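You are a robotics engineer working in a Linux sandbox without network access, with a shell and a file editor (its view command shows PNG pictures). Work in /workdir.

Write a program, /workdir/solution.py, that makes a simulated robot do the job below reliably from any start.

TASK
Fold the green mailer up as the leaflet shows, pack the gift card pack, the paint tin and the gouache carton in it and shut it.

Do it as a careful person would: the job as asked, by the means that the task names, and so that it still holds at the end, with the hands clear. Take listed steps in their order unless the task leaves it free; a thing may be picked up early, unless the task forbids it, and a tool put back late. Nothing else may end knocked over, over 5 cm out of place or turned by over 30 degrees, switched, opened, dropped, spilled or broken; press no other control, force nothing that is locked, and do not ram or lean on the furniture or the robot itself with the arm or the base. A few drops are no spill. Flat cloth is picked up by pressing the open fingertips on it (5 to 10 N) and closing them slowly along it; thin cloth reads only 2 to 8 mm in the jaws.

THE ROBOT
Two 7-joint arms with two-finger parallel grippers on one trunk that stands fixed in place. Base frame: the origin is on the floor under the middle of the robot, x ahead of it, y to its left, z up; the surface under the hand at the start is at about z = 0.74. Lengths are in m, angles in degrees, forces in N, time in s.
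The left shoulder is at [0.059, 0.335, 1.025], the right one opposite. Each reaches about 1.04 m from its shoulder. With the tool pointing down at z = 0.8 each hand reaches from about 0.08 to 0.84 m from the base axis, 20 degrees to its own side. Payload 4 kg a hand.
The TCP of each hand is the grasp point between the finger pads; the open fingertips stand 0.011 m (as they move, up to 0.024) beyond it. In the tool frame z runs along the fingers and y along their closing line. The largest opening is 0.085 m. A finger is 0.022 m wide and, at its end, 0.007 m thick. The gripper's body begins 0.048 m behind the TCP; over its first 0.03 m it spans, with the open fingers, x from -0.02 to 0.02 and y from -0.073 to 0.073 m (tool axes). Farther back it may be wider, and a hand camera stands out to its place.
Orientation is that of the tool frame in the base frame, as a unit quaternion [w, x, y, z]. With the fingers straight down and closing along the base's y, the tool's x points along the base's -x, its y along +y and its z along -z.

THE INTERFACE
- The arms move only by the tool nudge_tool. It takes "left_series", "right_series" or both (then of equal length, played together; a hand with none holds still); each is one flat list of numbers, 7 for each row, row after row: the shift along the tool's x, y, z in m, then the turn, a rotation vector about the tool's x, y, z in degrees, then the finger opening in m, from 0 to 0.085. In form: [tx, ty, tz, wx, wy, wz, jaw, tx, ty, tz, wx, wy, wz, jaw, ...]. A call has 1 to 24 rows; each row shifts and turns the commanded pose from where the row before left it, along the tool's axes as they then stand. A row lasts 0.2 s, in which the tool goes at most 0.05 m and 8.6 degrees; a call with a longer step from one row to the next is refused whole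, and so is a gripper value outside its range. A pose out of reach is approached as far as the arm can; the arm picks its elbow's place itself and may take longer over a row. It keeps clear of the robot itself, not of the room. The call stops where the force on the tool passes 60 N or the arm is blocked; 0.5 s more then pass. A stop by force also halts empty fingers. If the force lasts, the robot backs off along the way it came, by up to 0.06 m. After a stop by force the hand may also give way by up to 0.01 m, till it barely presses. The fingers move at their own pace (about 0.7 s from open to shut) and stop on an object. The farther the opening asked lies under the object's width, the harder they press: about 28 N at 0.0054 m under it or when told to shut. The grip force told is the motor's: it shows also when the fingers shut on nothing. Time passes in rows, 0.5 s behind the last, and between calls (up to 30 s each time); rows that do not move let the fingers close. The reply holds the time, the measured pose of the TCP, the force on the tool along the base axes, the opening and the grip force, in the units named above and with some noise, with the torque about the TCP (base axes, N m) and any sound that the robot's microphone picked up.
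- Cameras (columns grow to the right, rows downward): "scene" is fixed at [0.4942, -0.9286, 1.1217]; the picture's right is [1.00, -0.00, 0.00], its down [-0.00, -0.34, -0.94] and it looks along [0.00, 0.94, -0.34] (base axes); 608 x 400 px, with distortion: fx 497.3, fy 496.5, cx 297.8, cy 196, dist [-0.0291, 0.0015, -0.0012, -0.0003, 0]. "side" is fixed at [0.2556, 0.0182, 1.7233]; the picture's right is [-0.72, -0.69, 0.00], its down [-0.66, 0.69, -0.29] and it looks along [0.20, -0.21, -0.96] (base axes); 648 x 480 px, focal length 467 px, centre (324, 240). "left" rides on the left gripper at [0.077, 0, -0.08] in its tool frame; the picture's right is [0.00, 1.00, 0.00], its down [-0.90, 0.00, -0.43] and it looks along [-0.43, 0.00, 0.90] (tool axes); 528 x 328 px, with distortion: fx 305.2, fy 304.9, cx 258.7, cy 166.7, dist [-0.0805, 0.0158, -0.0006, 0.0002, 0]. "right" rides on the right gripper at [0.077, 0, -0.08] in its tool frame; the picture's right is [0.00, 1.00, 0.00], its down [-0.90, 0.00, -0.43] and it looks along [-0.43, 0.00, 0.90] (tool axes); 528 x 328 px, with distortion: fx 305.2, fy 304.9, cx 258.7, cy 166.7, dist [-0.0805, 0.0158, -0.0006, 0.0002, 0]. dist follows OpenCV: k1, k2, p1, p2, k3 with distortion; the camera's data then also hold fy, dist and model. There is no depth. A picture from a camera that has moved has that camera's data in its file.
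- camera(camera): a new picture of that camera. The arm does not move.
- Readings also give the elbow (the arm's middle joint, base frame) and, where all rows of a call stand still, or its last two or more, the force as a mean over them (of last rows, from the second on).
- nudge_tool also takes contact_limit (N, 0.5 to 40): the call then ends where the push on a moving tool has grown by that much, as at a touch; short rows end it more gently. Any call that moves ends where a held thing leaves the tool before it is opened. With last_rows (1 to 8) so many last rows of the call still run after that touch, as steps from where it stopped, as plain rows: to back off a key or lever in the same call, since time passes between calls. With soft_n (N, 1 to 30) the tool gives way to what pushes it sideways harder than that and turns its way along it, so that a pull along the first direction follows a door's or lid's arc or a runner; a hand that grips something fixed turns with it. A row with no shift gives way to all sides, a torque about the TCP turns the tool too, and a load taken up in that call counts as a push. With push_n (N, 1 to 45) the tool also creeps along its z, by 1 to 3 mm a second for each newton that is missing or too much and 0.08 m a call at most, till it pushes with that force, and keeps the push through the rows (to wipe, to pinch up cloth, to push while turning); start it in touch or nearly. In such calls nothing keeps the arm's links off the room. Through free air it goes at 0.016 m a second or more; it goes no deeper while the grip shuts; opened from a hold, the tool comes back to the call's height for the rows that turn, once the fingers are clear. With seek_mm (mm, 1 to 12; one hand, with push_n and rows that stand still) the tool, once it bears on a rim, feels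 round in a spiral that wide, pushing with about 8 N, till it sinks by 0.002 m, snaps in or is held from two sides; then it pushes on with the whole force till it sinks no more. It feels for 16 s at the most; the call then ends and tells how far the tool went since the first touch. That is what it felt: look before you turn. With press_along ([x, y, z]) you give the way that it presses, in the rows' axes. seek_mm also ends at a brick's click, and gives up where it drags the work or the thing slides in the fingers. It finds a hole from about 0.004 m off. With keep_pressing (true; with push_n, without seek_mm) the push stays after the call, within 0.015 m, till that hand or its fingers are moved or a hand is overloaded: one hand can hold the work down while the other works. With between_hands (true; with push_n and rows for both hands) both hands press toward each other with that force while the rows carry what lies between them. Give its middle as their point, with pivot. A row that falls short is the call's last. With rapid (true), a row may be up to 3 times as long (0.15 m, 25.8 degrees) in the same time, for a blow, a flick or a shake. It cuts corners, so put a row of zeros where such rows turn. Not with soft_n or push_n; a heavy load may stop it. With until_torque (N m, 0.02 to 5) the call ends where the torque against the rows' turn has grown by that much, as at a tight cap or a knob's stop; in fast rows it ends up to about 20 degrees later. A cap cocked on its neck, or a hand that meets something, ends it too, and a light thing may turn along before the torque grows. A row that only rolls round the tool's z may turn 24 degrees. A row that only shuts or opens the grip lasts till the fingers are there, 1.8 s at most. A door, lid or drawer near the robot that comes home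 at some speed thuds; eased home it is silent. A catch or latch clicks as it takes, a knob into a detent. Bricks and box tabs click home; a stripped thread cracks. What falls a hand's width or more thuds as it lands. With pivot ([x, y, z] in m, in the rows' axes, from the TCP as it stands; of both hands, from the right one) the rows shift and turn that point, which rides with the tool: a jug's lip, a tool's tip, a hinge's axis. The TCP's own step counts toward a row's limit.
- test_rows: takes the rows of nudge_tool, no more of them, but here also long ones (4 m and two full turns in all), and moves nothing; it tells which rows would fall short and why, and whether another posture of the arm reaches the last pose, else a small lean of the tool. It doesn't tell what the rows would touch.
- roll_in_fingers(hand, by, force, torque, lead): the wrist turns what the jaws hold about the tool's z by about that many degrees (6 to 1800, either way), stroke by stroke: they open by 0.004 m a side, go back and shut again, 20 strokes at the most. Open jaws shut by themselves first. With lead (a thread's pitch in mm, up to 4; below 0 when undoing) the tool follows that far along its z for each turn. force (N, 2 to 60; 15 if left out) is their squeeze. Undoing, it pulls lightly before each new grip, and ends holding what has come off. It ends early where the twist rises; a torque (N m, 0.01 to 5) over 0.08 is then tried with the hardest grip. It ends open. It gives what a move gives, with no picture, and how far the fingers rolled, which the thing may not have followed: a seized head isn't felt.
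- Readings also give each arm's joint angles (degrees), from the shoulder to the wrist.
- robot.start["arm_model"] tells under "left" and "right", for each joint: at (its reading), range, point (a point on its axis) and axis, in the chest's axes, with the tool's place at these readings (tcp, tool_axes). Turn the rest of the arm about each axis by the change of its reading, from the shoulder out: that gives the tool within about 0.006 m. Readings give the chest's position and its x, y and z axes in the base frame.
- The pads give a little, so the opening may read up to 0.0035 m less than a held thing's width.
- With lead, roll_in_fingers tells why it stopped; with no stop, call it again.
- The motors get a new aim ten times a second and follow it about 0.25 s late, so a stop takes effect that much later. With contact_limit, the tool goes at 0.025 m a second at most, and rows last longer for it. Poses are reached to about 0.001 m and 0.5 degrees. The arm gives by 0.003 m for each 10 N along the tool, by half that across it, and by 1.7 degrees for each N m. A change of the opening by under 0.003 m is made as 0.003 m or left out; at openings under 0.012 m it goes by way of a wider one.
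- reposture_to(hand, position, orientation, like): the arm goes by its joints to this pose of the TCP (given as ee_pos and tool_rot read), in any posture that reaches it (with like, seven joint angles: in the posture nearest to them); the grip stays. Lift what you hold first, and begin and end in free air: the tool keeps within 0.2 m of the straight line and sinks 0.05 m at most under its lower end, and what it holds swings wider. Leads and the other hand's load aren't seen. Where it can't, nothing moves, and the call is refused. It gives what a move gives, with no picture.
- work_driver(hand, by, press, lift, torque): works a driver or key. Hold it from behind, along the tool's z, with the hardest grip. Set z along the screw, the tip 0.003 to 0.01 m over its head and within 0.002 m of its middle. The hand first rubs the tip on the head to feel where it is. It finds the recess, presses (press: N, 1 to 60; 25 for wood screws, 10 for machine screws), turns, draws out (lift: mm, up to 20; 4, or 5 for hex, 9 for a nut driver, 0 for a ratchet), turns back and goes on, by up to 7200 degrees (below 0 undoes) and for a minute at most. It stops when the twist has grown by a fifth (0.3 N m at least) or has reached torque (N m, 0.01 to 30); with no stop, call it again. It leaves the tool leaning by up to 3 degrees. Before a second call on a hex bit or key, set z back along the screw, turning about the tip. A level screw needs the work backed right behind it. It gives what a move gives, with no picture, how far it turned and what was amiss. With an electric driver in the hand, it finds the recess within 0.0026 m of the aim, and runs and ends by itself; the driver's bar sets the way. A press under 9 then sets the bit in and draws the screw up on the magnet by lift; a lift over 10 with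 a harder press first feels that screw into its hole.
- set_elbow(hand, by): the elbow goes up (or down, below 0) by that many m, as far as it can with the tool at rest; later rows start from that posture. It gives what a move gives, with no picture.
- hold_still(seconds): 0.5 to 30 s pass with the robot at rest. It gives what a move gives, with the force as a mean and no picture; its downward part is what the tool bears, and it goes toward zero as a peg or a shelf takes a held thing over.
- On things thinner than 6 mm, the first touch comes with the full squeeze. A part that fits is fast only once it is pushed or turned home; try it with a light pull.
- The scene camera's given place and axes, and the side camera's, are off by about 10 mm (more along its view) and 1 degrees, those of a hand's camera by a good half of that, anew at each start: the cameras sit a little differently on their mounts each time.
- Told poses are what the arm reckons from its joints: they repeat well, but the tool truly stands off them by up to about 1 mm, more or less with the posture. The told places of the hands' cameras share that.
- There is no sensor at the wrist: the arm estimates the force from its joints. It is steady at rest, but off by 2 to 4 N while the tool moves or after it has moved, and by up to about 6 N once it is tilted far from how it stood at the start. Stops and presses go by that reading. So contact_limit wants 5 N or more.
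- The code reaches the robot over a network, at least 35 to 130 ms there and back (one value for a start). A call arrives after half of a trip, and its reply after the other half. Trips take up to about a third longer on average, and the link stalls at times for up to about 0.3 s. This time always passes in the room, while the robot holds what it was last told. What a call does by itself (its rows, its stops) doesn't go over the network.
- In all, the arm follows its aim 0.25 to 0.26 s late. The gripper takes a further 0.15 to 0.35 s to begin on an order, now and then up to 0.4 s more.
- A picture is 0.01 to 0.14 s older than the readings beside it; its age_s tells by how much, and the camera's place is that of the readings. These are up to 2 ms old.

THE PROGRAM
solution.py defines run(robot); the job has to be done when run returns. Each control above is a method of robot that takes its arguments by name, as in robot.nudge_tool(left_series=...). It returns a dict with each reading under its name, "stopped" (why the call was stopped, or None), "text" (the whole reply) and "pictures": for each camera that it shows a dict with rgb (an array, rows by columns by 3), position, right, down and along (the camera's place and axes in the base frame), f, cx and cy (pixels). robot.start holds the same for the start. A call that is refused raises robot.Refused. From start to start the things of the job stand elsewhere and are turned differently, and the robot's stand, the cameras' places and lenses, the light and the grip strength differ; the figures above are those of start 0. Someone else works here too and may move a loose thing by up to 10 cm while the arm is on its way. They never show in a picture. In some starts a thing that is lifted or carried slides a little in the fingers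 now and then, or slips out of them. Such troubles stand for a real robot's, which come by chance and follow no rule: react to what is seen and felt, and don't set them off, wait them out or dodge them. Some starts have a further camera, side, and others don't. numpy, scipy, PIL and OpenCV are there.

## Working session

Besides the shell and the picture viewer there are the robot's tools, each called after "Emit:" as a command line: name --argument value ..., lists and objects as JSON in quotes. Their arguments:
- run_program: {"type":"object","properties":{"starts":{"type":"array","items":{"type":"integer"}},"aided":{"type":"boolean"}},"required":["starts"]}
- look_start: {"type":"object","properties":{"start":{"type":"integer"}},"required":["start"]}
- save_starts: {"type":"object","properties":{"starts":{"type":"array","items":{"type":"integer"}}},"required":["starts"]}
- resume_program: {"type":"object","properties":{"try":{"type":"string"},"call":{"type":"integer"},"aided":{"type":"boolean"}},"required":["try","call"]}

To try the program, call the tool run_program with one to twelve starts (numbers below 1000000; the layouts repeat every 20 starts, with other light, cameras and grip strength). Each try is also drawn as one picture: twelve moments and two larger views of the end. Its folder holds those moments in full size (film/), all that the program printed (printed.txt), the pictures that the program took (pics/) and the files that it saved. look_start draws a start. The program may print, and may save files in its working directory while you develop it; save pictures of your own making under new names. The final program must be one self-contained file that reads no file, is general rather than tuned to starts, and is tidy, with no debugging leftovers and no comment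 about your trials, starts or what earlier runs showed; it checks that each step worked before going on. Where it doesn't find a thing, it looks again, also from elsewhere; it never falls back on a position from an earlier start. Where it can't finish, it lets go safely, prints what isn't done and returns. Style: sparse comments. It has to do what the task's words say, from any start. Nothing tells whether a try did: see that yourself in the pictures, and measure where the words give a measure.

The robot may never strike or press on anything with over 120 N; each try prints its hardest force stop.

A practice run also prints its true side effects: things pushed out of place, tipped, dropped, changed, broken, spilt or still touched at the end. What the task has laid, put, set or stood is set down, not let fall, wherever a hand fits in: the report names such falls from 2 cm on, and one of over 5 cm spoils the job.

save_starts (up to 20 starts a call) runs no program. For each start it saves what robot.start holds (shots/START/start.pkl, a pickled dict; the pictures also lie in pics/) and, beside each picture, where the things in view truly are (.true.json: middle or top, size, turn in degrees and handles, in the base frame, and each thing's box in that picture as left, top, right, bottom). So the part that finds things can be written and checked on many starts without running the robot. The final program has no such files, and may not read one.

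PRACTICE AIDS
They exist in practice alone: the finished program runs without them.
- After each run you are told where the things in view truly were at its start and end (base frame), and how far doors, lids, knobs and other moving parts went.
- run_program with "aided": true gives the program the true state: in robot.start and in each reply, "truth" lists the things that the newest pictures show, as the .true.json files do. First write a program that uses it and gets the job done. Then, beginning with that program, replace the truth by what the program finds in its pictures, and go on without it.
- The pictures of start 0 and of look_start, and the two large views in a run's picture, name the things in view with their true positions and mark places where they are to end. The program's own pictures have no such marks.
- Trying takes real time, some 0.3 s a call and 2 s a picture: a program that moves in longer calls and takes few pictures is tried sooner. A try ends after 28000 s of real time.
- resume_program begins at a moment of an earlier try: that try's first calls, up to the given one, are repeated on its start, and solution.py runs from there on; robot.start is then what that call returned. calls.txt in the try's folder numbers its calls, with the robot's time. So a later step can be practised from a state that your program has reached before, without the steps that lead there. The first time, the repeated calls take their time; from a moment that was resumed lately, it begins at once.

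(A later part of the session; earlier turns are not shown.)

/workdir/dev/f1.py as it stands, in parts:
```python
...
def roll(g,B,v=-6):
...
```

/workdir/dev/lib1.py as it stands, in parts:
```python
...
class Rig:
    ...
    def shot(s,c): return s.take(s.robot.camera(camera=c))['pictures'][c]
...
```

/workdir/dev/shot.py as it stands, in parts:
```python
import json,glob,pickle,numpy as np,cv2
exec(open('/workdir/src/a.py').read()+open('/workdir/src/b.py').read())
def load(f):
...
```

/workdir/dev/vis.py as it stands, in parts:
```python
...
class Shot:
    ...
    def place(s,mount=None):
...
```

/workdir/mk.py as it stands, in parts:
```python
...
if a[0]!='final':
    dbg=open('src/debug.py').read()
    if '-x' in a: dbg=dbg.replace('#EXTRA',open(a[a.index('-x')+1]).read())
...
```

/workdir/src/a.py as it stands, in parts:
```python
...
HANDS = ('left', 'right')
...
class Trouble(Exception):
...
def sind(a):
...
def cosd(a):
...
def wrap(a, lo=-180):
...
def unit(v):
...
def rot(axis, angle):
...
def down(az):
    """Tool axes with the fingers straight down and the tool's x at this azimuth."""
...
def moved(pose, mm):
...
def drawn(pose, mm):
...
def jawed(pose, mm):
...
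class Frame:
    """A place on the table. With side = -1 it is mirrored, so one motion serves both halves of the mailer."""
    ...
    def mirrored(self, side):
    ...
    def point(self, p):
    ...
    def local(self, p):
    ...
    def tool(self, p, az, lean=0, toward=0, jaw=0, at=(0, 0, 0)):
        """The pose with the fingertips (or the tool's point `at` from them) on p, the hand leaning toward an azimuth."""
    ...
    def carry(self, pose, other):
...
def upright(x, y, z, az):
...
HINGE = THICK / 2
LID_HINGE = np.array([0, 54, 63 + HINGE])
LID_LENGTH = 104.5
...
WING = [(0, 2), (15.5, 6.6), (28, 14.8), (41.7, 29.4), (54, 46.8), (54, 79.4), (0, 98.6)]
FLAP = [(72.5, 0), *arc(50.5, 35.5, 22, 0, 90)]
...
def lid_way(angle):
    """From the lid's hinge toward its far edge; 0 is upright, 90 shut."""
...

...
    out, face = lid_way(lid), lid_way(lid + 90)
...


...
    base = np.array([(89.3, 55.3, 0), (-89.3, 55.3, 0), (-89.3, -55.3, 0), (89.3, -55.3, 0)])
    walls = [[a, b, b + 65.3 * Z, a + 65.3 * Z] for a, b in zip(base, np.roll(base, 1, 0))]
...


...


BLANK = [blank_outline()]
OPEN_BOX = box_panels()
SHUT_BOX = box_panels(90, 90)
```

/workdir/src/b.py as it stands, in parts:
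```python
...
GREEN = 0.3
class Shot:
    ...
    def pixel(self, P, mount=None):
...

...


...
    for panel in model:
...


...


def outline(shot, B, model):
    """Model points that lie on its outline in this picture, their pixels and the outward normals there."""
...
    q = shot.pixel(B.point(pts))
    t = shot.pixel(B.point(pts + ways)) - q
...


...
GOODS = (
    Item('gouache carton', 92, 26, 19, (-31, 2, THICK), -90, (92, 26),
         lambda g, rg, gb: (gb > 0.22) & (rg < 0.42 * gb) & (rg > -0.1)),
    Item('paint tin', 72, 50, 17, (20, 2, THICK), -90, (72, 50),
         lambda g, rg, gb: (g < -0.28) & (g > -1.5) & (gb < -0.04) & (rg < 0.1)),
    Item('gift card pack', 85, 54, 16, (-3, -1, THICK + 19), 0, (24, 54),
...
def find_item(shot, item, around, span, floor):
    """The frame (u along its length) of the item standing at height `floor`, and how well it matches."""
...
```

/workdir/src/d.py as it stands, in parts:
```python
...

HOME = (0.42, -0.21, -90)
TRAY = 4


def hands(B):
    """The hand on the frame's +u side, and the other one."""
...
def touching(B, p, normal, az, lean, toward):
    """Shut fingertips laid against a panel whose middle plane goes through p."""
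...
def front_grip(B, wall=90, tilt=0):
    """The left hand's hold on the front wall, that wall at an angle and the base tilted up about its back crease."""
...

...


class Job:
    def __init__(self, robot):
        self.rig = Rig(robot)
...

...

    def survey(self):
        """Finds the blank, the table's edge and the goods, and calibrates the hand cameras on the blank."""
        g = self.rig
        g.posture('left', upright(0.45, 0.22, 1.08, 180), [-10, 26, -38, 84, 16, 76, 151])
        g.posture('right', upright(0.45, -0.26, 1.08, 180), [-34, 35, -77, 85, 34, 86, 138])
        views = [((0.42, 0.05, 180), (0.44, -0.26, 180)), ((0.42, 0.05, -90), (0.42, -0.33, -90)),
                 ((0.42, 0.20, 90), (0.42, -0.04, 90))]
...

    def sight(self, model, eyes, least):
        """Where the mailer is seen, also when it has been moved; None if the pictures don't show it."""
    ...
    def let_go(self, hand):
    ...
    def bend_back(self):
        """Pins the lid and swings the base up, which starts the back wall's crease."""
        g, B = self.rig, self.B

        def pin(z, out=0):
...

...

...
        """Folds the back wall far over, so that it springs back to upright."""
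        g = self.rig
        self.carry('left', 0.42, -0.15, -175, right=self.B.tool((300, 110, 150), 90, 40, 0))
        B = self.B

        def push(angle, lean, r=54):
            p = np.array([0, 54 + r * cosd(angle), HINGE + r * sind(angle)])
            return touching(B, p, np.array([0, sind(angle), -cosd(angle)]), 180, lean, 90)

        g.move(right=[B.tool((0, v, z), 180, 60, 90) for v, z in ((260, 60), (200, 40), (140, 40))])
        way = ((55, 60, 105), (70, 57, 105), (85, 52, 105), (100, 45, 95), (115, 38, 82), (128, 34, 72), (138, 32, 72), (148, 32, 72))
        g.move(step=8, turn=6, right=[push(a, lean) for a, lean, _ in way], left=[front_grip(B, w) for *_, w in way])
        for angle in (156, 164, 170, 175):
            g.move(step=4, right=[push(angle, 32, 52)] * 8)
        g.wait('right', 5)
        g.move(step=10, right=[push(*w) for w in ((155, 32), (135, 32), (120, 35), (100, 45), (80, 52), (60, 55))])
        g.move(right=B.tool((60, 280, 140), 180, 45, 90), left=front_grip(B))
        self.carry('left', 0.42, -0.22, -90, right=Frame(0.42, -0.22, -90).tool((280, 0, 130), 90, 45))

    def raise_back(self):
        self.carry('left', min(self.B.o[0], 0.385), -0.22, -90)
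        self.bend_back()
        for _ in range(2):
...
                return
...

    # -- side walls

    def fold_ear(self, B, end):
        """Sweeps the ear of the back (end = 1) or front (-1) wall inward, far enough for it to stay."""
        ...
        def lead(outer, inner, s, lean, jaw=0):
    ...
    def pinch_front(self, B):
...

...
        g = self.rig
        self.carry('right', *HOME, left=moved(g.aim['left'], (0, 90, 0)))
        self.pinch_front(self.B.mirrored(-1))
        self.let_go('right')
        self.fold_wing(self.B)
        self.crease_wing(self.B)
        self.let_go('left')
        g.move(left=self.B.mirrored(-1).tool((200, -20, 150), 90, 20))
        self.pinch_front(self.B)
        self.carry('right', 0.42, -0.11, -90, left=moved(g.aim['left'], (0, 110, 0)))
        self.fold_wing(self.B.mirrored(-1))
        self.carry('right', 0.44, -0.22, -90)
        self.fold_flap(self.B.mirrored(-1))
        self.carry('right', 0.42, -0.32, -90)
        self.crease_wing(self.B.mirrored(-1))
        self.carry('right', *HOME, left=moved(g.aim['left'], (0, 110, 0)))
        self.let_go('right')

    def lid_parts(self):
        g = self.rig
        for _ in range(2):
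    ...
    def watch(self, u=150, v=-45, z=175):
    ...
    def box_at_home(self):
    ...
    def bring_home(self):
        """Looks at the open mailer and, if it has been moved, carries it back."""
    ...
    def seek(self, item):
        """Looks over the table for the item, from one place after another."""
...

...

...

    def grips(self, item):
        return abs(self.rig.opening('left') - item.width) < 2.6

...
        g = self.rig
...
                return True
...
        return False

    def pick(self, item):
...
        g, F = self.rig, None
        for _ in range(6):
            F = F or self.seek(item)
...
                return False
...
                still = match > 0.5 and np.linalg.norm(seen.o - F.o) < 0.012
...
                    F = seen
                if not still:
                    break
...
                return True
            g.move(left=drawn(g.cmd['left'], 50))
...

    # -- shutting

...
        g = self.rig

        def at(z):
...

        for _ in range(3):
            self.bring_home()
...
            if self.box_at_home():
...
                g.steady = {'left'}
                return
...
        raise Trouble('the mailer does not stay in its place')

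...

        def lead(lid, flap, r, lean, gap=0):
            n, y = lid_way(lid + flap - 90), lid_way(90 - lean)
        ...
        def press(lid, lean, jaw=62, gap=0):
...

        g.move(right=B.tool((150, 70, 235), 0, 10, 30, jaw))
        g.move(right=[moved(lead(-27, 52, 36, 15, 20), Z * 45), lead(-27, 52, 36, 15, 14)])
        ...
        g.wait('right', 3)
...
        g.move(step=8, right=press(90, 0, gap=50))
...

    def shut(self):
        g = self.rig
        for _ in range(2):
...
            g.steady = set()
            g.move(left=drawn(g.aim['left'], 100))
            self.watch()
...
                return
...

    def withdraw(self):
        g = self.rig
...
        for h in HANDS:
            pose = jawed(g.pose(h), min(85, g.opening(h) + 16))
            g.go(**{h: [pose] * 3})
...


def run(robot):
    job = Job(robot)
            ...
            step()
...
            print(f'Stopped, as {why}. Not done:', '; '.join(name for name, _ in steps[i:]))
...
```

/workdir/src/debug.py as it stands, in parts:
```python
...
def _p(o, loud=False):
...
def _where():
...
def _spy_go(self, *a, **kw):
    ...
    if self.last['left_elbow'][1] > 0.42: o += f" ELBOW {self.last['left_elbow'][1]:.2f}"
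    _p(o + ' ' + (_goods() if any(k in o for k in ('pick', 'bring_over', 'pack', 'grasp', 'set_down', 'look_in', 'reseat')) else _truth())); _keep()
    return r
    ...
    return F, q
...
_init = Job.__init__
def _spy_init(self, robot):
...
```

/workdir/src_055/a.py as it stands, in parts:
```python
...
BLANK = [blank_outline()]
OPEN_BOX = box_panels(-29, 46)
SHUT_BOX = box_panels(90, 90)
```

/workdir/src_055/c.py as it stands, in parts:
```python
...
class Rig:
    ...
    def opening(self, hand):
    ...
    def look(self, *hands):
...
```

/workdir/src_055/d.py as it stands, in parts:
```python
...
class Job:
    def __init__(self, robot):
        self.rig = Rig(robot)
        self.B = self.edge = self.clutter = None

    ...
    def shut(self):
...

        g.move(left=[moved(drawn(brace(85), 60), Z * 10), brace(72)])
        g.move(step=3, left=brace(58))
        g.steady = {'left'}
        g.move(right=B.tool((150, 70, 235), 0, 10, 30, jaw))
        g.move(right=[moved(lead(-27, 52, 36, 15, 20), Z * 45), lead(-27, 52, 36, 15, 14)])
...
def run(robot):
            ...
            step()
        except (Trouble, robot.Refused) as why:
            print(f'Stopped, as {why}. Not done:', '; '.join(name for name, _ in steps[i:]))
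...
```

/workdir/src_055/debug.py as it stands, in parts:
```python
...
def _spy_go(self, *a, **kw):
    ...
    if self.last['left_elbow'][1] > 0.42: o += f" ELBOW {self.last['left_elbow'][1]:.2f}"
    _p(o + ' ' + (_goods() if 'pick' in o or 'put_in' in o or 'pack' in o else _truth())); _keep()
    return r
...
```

View /workdir/v/m.png

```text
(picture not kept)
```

```bash
cd /workdir && cp -r src src_055 && python3 - <<'E'
def edit(path, pairs):
    d=open(path).read()
    for o,n in pairs:
        if isinstance(o,tuple): o=d[d.index(o[0]):d.index(o[1])]
        assert d.count(o)==1,(d.count(o),o); d=d.replace(o,n)
    open(path,'w').write(d)

edit('src/a.py',[(('def box_panels','BLANK = '),'''def lid_panels(hinge, lid, flap, wings):
    out, face = lid_way(lid), lid_way(lid + 90)
    top = [hinge + u * X + s * out for u, s in ((77, 0), (77, LID_LENGTH), (-77, LID_LENGTH), (-77, 0))]
    tuck = [hinge + LID_LENGTH * out + side * u * X + s * lid_way(lid + flap) for side in (1, -1) for u, s in FLAP[::side]]
    return [top, tuck, *[[hinge + side * (77 + d * cosd(wing)) * X + s * out + d * sind(wing) * face for d, s in WING]
                         for side, wing in zip((1, -1), wings)]]


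def box_panels(lid=-29, flap=48, right=98, left=98):
    base = np.array([(89.3, 55.3, 0), (-89.3, 55.3, 0), (-89.3, -55.3, 0), (89.3, -55.3, 0)])
    walls = [[a, b, b + 65.3 * Z, a + 65.3 * Z] for a, b in zip(base, np.roll(base, 1, 0))]
    return [np.array(panel) for panel in (base, *walls, *lid_panels(LID_HINGE, lid, flap, (right, left)))]


def half_made(back):
    """The mailer with its sides still flat and its back wall at an angle."""
    foot = np.array([0, 54, HINGE])
    hinge = foot + 63 * lid_way(back - 90)
    flat = [(219, 52, 0), (-219, 52, 0), (-219, -52, 0), (219, -52, 0)]
    wall = [foot + 85 * X, foot - 85 * X, hinge - 85 * X, hinge + 85 * X]
    return [np.array(panel) for panel in (flat, wall, *lid_panels(hinge, max(back - 120, -90), 0, (0, 0)))]


'''),('box_panels(-29, 46)','box_panels()')])

edit('src/b.py',[(('def outline(','    q = shot.pixel(B.point(pts))'),'''def border(panel):
    """For each edge of the panel, points along it and its direction."""
    return [(np.linspace(a, b, 2 + int(np.linalg.norm(b - a) / 6))[:-1], unit(b - a))
            for a, b in zip(panel, np.roll(panel, -1, 0))]


def silhouette(shot, B, model):
    cover = np.zeros(shot.green.shape, np.float32)
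    for panel in model:
        q = shot.pixel(B.point(np.vstack([run for run, _ in border(panel)])))
        cv2.fillPoly(cover, [np.int32(np.clip(q, -3000, 3000) * 8)], 1, shift=3)
    return cover


def best_angle(shots, B, model_at):
    """The angle for which model_at(angle) agrees best with the green in the pictures."""
    return max(range(0, 130, 5), key=lambda a: sum((silhouette(s, B, model_at(a)) * ((s.green > GREEN) - 0.5)).sum() for s in shots))


def outline(shot, B, model):
    """Model points that lie on its outline in this picture, their pixels and the outward normals there."""
    cover = silhouette(shot, B, model)
    pts, ways = map(np.array, zip(*[(p, way) for panel in model for run, way in border(panel) for p in run[1:]]))
''')])

edit('src/d.py',[
(('    def raise_back','    # -- side walls'),'''    def overbend_back(self):
        """Folds the back wall far over, so that it springs back to upright."""
        g = self.rig
        self.carry('left', 0.42, -0.15, -175, right=self.B.tool((300, 110, 150), 90, 40, 0))
        B = self.B

        def push(angle, lean, r=54):
            p = np.array([0, 54 + r * cosd(angle), HINGE + r * sind(angle)])
            return touching(B, p, np.array([0, sind(angle), -cosd(angle)]), 180, lean, 90)

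        g.move(right=[B.tool((0, v, z), 180, 60, 90) for v, z in ((260, 60), (200, 40), (140, 40))])
        way = ((55, 60, 105), (70, 57, 105), (85, 52, 105), (100, 45, 95), (115, 38, 82), (128, 34, 72), (138, 32, 72), (148, 32, 72))
        g.move(step=8, turn=6, right=[push(a, lean) for a, lean, _ in way], left=[front_grip(B, w) for *_, w in way])
        for angle in (156, 164, 170, 175):
            g.move(step=4, right=[push(angle, 32, 52)] * 8)
        g.wait('right', 5)
        g.move(step=10, right=[push(*w) for w in ((155, 32), (135, 32), (120, 35), (100, 45), (80, 52), (60, 55))])
        g.move(right=B.tool((60, 280, 140), 180, 45, 90), left=front_grip(B))
        self.carry('left', 0.42, -0.22, -90, right=Frame(0.42, -0.22, -90).tool((280, 0, 130), 90, 45))

    def raise_back(self):
        self.carry('left', min(self.B.o[0], 0.385), -0.22, -90)
        self.bend_back()
        for _ in range(2):
            self.overbend_back()
            self.watch(230, -20, 220)
            angle = best_angle(self.rig.look('right'), self.B, half_made)
            self.rig.move(right=self.B.tool((280, 0, 130), 90, 45))
            if angle >= 65:
                return
        raise Trouble('the back wall does not stay up')

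'''),
('''        g = self.rig
        self.carry('left', 0.42, -0.22, -90, right=Frame(0.42, -0.22, -90).tool((280, 0, 130), 90, 45))
        B = self.B
        self.fold_ear(B, 1)''','''        g, B = self.rig, self.B
        self.fold_ear(B, 1)'''),
("    def lid_parts(self):\n","    def fold_lid_parts(self):\n"),
('''        self.let_go('right')

    # -- packing
''','''        self.let_go('right')

    def lid_parts(self):
        g = self.rig
        for _ in range(2):
            self.fold_lid_parts()
            self.bring_home()
            g.move(**{hands(B)[0]: [B.tool((200, -60, 230), -30, 30, -30, 85)] * 2 for B in (self.B, self.B.mirrored(-1))})
            shots = g.look(*HANDS)
            if all(best_angle(shots, self.B, lambda a: box_panels(**{part: a})) >= least
                   for part, least in (('flap', 25), ('right', 70), ('left', 70))):
                return
            self.pinch_front(self.B)
        raise Trouble("the lid's wings and flap do not stay folded")

    # -- packing
'''),
(('    def pick(self','    # -- shutting'),'''    def in_box(self, F):
        return (np.abs(self.B.local(F.o)[:2]) < (80, 53)).all()

    def over(self, item, u, v, floor, spare=-4):
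        return around(item, Frame(*self.B.point((u, v, 0))[:2], self.B.yaw + item.azimuth), floor, spare)

    def grips(self, item):
        return abs(self.rig.opening('left') - item.width) < 2.6

    def grasp(self, item, F, floor, spare):
        """Goes down about the item and grips it. `load` is then the item as it lies, flat or on its side."""
        g = self.rig
        touched = g.go(step=5, touch=8, left=around(item, F, floor, spare))
        short = (g.cmd['left'].p - g.aim['left'].p)[2] * 1000 if touched else 0
        for lying in (item, item._replace(width=item.tall, tall=item.width)) if short < 7 else ():
            g.go(left=[around(lying, F, floor + short, s) for s in (4, -4, -4)])
            if self.grips(lying):
                self.load = lying
                return True
        g.move(left=[jawed(g.cmd['left'], item.width + spare)] * 2)
        return False

    def pick(self, item):
        """Takes the item up from the tray or the table; False if it lies in the mailer."""
        g, F = self.rig, None
        for _ in range(6):
            F = F or self.seek(item)
            if self.in_box(F):
                return False
            for floor in (105, 35):
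                g.move(left=around(item, F, floor, 24))
                seen, match = find_item(g.look('left')[0], item, F.o, 120, TRAY)
                still = match > 0.5 and np.linalg.norm(seen.o - F.o) < 0.012
                if floor > 100 or not still:
                    F = seen
                if not still:
                    break
            if still and self.grasp(item, F, TRAY, 24):
                return True
            g.move(left=drawn(g.cmd['left'], 50))
            F = F if match > 0.5 else None
        raise Trouble(f'the {item.name} could not be picked up')

    def bring(self, *way, **how):
        """Moves the load; False if it has slipped out."""
        self.rig.go(left=list(way), **how)
        if not self.grips(self.load):
            self.load = None
        return bool(self.load)

    def bring_over(self):
        """Takes the load over the front wall to above its seat, once the mailer is seen in its place."""
        parked, (u, v, _) = drawn(self.rig.cmd['left'], 35), self.load.seat
        way = [self.over(self.load, *p) for p in ((-190, -55, 45), (-170, -55, 82), (-40, -55, 82), (u, -30, 82), (u, v, 80))]
        for _ in range(3):
            if not (self.bring(parked) and self.bring(way[0])):
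                return False
            if self.box_at_home():
                if not self.bring(*way[1:]):
                    return False
                if self.box_at_home():
                    return True
                if not self.bring(*way[::-1]):
                    return False
            if not self.bring(parked):
                return False
            self.bring_home()
        raise Trouble('the mailer does not stay in its place')

    def set_down(self):
        g, item, (u, v, floor) = self.rig, self.load, self.load.seat
        seated = (self.bring(self.over(item, u, v, floor + 18), step=15, touch=15)
                  and self.bring(self.over(item, u, v, floor - 3), step=3, touch=7))
        g.move(left=[jawed(g.cmd['left'], item.width + 7)] * 3)
        self.load = None
        return seated

    def look_in(self, item):
        """Where the item lies in the mailer, or None."""
        g = self.rig
        u, _, z = self.B.local(g.cmd['left'].p)
        g.move(left=moved(g.cmd['left'], Z * max(0, 100 - z)))
        way = [(-190, -55, max(z, 100)), (-190, -55, 100), (-40, -55, 100)] if u < -100 or z > 150 else []
        g.move(left=[self.over(item, *p, 7) for p in way + [(item.seat[0], -30, 100)] * 2])
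        F, match = find_item(g.look('left')[0], item, self.B.o, 70, item.seat[2])
        return F if match > 0.45 and self.in_box(F) else None

    def reseat(self, item, F):
        """Sets an item that lies off its seat down anew; False if there is no need or no room for the hand."""
        (u, v, floor), place = item.seat, self.B.local(F.o)[:2]
        turn = wrap(2 * (F.yaw - self.B.yaw - item.azimuth)) / 2
        hand = np.abs(rot(Z, item.azimuth + turn)[:2, 1]) * (item.width / 2 + 36 - floor / 2)
        if np.linalg.norm(place - (u, v)) < 9 and abs(turn) < 9 or (np.abs(place) + hand > (84, 57)).any():
            return False
        F = Frame(*F.o[:2], self.B.yaw + wrap(item.azimuth + turn, -150) % -180)
        self.rig.move(left=around(item, F, 80, 12))
        if self.grasp(item, F, floor, 12) and self.bring(around(self.load, F, floor + 25), self.over(self.load, u, v, floor + 25), step=10):
            self.set_down()
        return True

    def pack(self, item):
        for _ in range(4):
            picked = self.pick(item)
            seated = picked and self.bring_over() and self.set_down()
            F = self.look_in(item)
            for _ in range(2):
                if F and self.reseat(item, F):
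                    F = self.look_in(item) or F
            self.rig.move(left=[self.over(item, u, -55, 100, 7) for u in (-40, -190)])
            if F or seated or not picked:
                return
        raise Trouble(f'the {item.name} could not be packed')

    def pack_all(self):
        self.bring_home()
        for item in GOODS:
            self.pack(item)

'''),
(('    def shut(self)','        def lead(lid, flap'),'''    def brace(self):
        """One finger presses on the left wall, to keep the mailer in its place."""
        g = self.rig

        def at(z):
            return self.B.mirrored(-1).tool((86.5, -10, z), 90, 38, 0, 20, (0, -10, 0))

        for _ in range(3):
            self.bring_home()
            g.move(left=[moved(drawn(at(85), 60), Z * 10), at(72)])
            if self.box_at_home():
                g.move(step=3, left=at(58))
                g.steady = {'left'}
                return
            g.move(left=drawn(at(72), 150))
        raise Trouble('the mailer does not stay in its place')

    def close_lid(self):
        """Leads the flap in and presses the lid down. Returns how far (mm) it stood proud under the finger."""
        g, B, jaw = self.rig, self.B, 45

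'''),
('''        g.move(left=[moved(drawn(brace(85), 60), Z * 10), brace(72)])
        g.move(step=3, left=brace(58))
        g.steady = {'left'}
        g.move(right=B.tool((150, 70''','''        g.move(right=B.tool((150, 70'''),
(("        g.move(step=8, right=press(90, 0, gap=50))",'def run('),'''        proud = (g.pose('right').p - press(90, 0).p)[2] * 1000
        g.move(step=8, right=press(90, 0, gap=50))
        return proud

    def shut(self):
        g = self.rig
        for _ in range(2):
            self.brace()
            proud = self.close_lid()
            g.steady = set()
            g.move(left=drawn(g.aim['left'], 100))
            self.watch()
            if proud < 5 and self.sight(SHUT_BOX, ['right'], 0.82):
                return
        raise Trouble('the lid does not stay shut')

    def withdraw(self):
        g = self.rig
        g.steady, g.cmd = set(), {h: g.pose(h)._replace(jaw=g.cmd[h].jaw) for h in HANDS}
        if self.load:
            g.go(step=5, touch=8, left=moved(g.cmd['left'], -Z * 100))
        for h in HANDS:
            pose = jawed(g.pose(h), min(85, g.opening(h) + 16))
            g.go(**{h: [pose] * 3})
            g.go(step=10, touch=20, **{h: drawn(pose, 80)})


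'''),
("except (Trouble, robot.Refused) as why:","except Exception as why:"),
("        self.B = self.edge = self.clutter = None","        self.B = self.edge = self.clutter = self.load = None"),
("HOME = (0.42, -0.21, -90)\n","HOME = (0.42, -0.21, -90)\nTRAY = 4\n"),
("class Job:",'''def around(item, F, floor, spare=-4):
    """The hand about an item that stands at F on the level `floor`, open by `spare` more than its width."""
    return jawed(F.tool((0, 0, floor + 5), 0, jaw=item.width), item.width + spare)


class Job:'''),
])
edit('src/debug.py',[("_init = Job.__init__","""_best = best_angle
def best_angle(*a):
    r = _best(*a); _p(f"   ANGLE {_where()} {r}"); return r
_close = Job.close_lid
def _spy_close(self):
    r = _close(self); _p(f"   PROUD {r:.1f}"); return r
Job.close_lid = _spy_close
_init = Job.__init__"""),
("if 'pick' in o or 'put_in' in o or 'pack' in o else","if any(k in o for k in ('pick', 'bring_over', 'pack', 'grasp', 'set_down', 'look_in', 'reseat')) else")])
E
cat > dev/ang.py <<'E'
exec(open('/workdir/dev/shot.py').read())
import time
B=Frame(0.42,-0.22,-90)
for f in ('084','088','090'):
    s=[load(f'runs/056_start29/pics/{f}_right.png')]; t=time.time()
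    print(f,best_angle(s,B,half_made),[int(sum((silhouette(x,B,half_made(a))*((x.green>GREEN)-0.5)).sum() for x in s)/100) for a in range(0,130,10)],time.time()-t)
B=Frame(*(0.42,-0.21,-90))
for k in (236,239,242):
    s=[load(f'runs/057_start29/pics/{k}_right.png'),load(f'runs/057_start29/pics/{k+1}_left.png')]
    for part in ('flap','right','left'):
        print(k,part,best_angle(s,B,lambda a:box_panels(**{part:a})),[int(sum((silhouette(x,B,box_panels(**{part:a}))*((x.green>GREEN)-0.5)).sum() for x in s)/10) for a in range(0,130,10)])
E
python3 dev/ang.py; cat dev/dry2.py | head -70
```

```text
084 85 [85, 85, 84, 84, 84, 87, 90, 94, 102, 106, 85, 81, 69] 0.06525564193725586
088 100 [106, 107, 108, 110, 112, 119, 122, 130, 139, 147, 153, 147, 128] 0.06847095489501953
090 85 [83, 85, 88, 90, 92, 97, 108, 122, 135, 139, 122, 103, 83] 0.06386852264404297
236 flap 55 [1633, 1668, 1718, 1785, 1865, 1953, 1946, 1920, 1901, 1886, 1890, 1904, 1917]
236 right 110 [1737, 1797, 1859, 1922, 1935, 1940, 1937, 1933, 1933, 1935, 1941, 1945, 1936]
236 left 105 [1744, 1805, 1867, 1921, 1927, 1934, 1935, 1934, 1932, 1935, 1941, 1940, 1928]
239 flap 50 [1971, 1981, 2003, 2040, 2093, 2151, 2097, 2020, 1952, 1900, 1882, 1884, 1893]
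239 right 105 [1987, 2019, 2053, 2080, 2106, 2128, 2125, 2124, 2128, 2134, 2143, 2145, 2133]
239 left 100 [1984, 2017, 2051, 2084, 2111, 2127, 2124, 2124, 2127, 2133, 2143, 2136, 2122]
242 flap 50 [1306, 1341, 1388, 1444, 1510, 1579, 1549, 1527, 1516, 1519, 1530, 1545, 1557]
242 right 105 [1422, 1468, 1514, 1549, 1557, 1563, 1564, 1563, 1562, 1563, 1568, 1572, 1566]
242 left 105 [1428, 1474, 1520, 1543, 1550, 1557, 1560, 1563, 1562, 1564, 1569, 1569, 1559]
"""dry run of the whole program on layouts, with the seeing replaced by the truth"""
import sys,pickle,json,glob,io,contextlib,numpy as np,inspect
sys.path.insert(0,'dev'); import dry
src=''.join(open(f'src/{k}.py').read() for k in 'abcd'); dry.SRC=src.split('\n')
OB=pickle.load(open('v/ob.pkl','rb')); CAL=pickle.load(open('v/cal.pkl','rb'))
for i in map(int,sys.argv[1:]):
    ns={}; exec(src,ns); J=ns['Job']; Frame=ns['Frame']
    st=pickle.load(open(f'shots/{i}/start.pkl','rb')); T={}
    for p in glob.glob(f'shots/{i}/pics/*.true.json'):
        for t in json.load(open(p))['things']: T[t['name']]=t
    edge,P=OB[i]; dry.CL=P[::4]; dry.GOODS=[np.array(T[k]['centre']) for k in ('paint tin','gift card pack','gouache carton')]
    ns['search']=lambda *a:Frame(*CAL[i][1]); ns['fit']=lambda s,B,*a:(B,1); ns['table_edge']=lambda s:edge; ns['clutter']=lambda *a:P[::9]
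    ns['find_item']=lambda s,it,*a:(Frame(*T[it.name]['centre'][:2],T[it.name]['yaw']),1)
    ns['Rig'].look=lambda s,*h:[None]*len(h); J.holds=J.grips=lambda *a,**k:True
    import os
    for k in os.environ.get('SKIP','').split(): setattr(J,k,lambda s:None)
    f=dry.Fake(st); out=f.out
    f.out=lambda:{**out(),'text':'click click'}
    print('== layout',i,round(edge,3),file=sys.stderr)
    ns['run'](f); print(f.n,'calls',round(f.r['time']),'s',file=sys.stderr)
```

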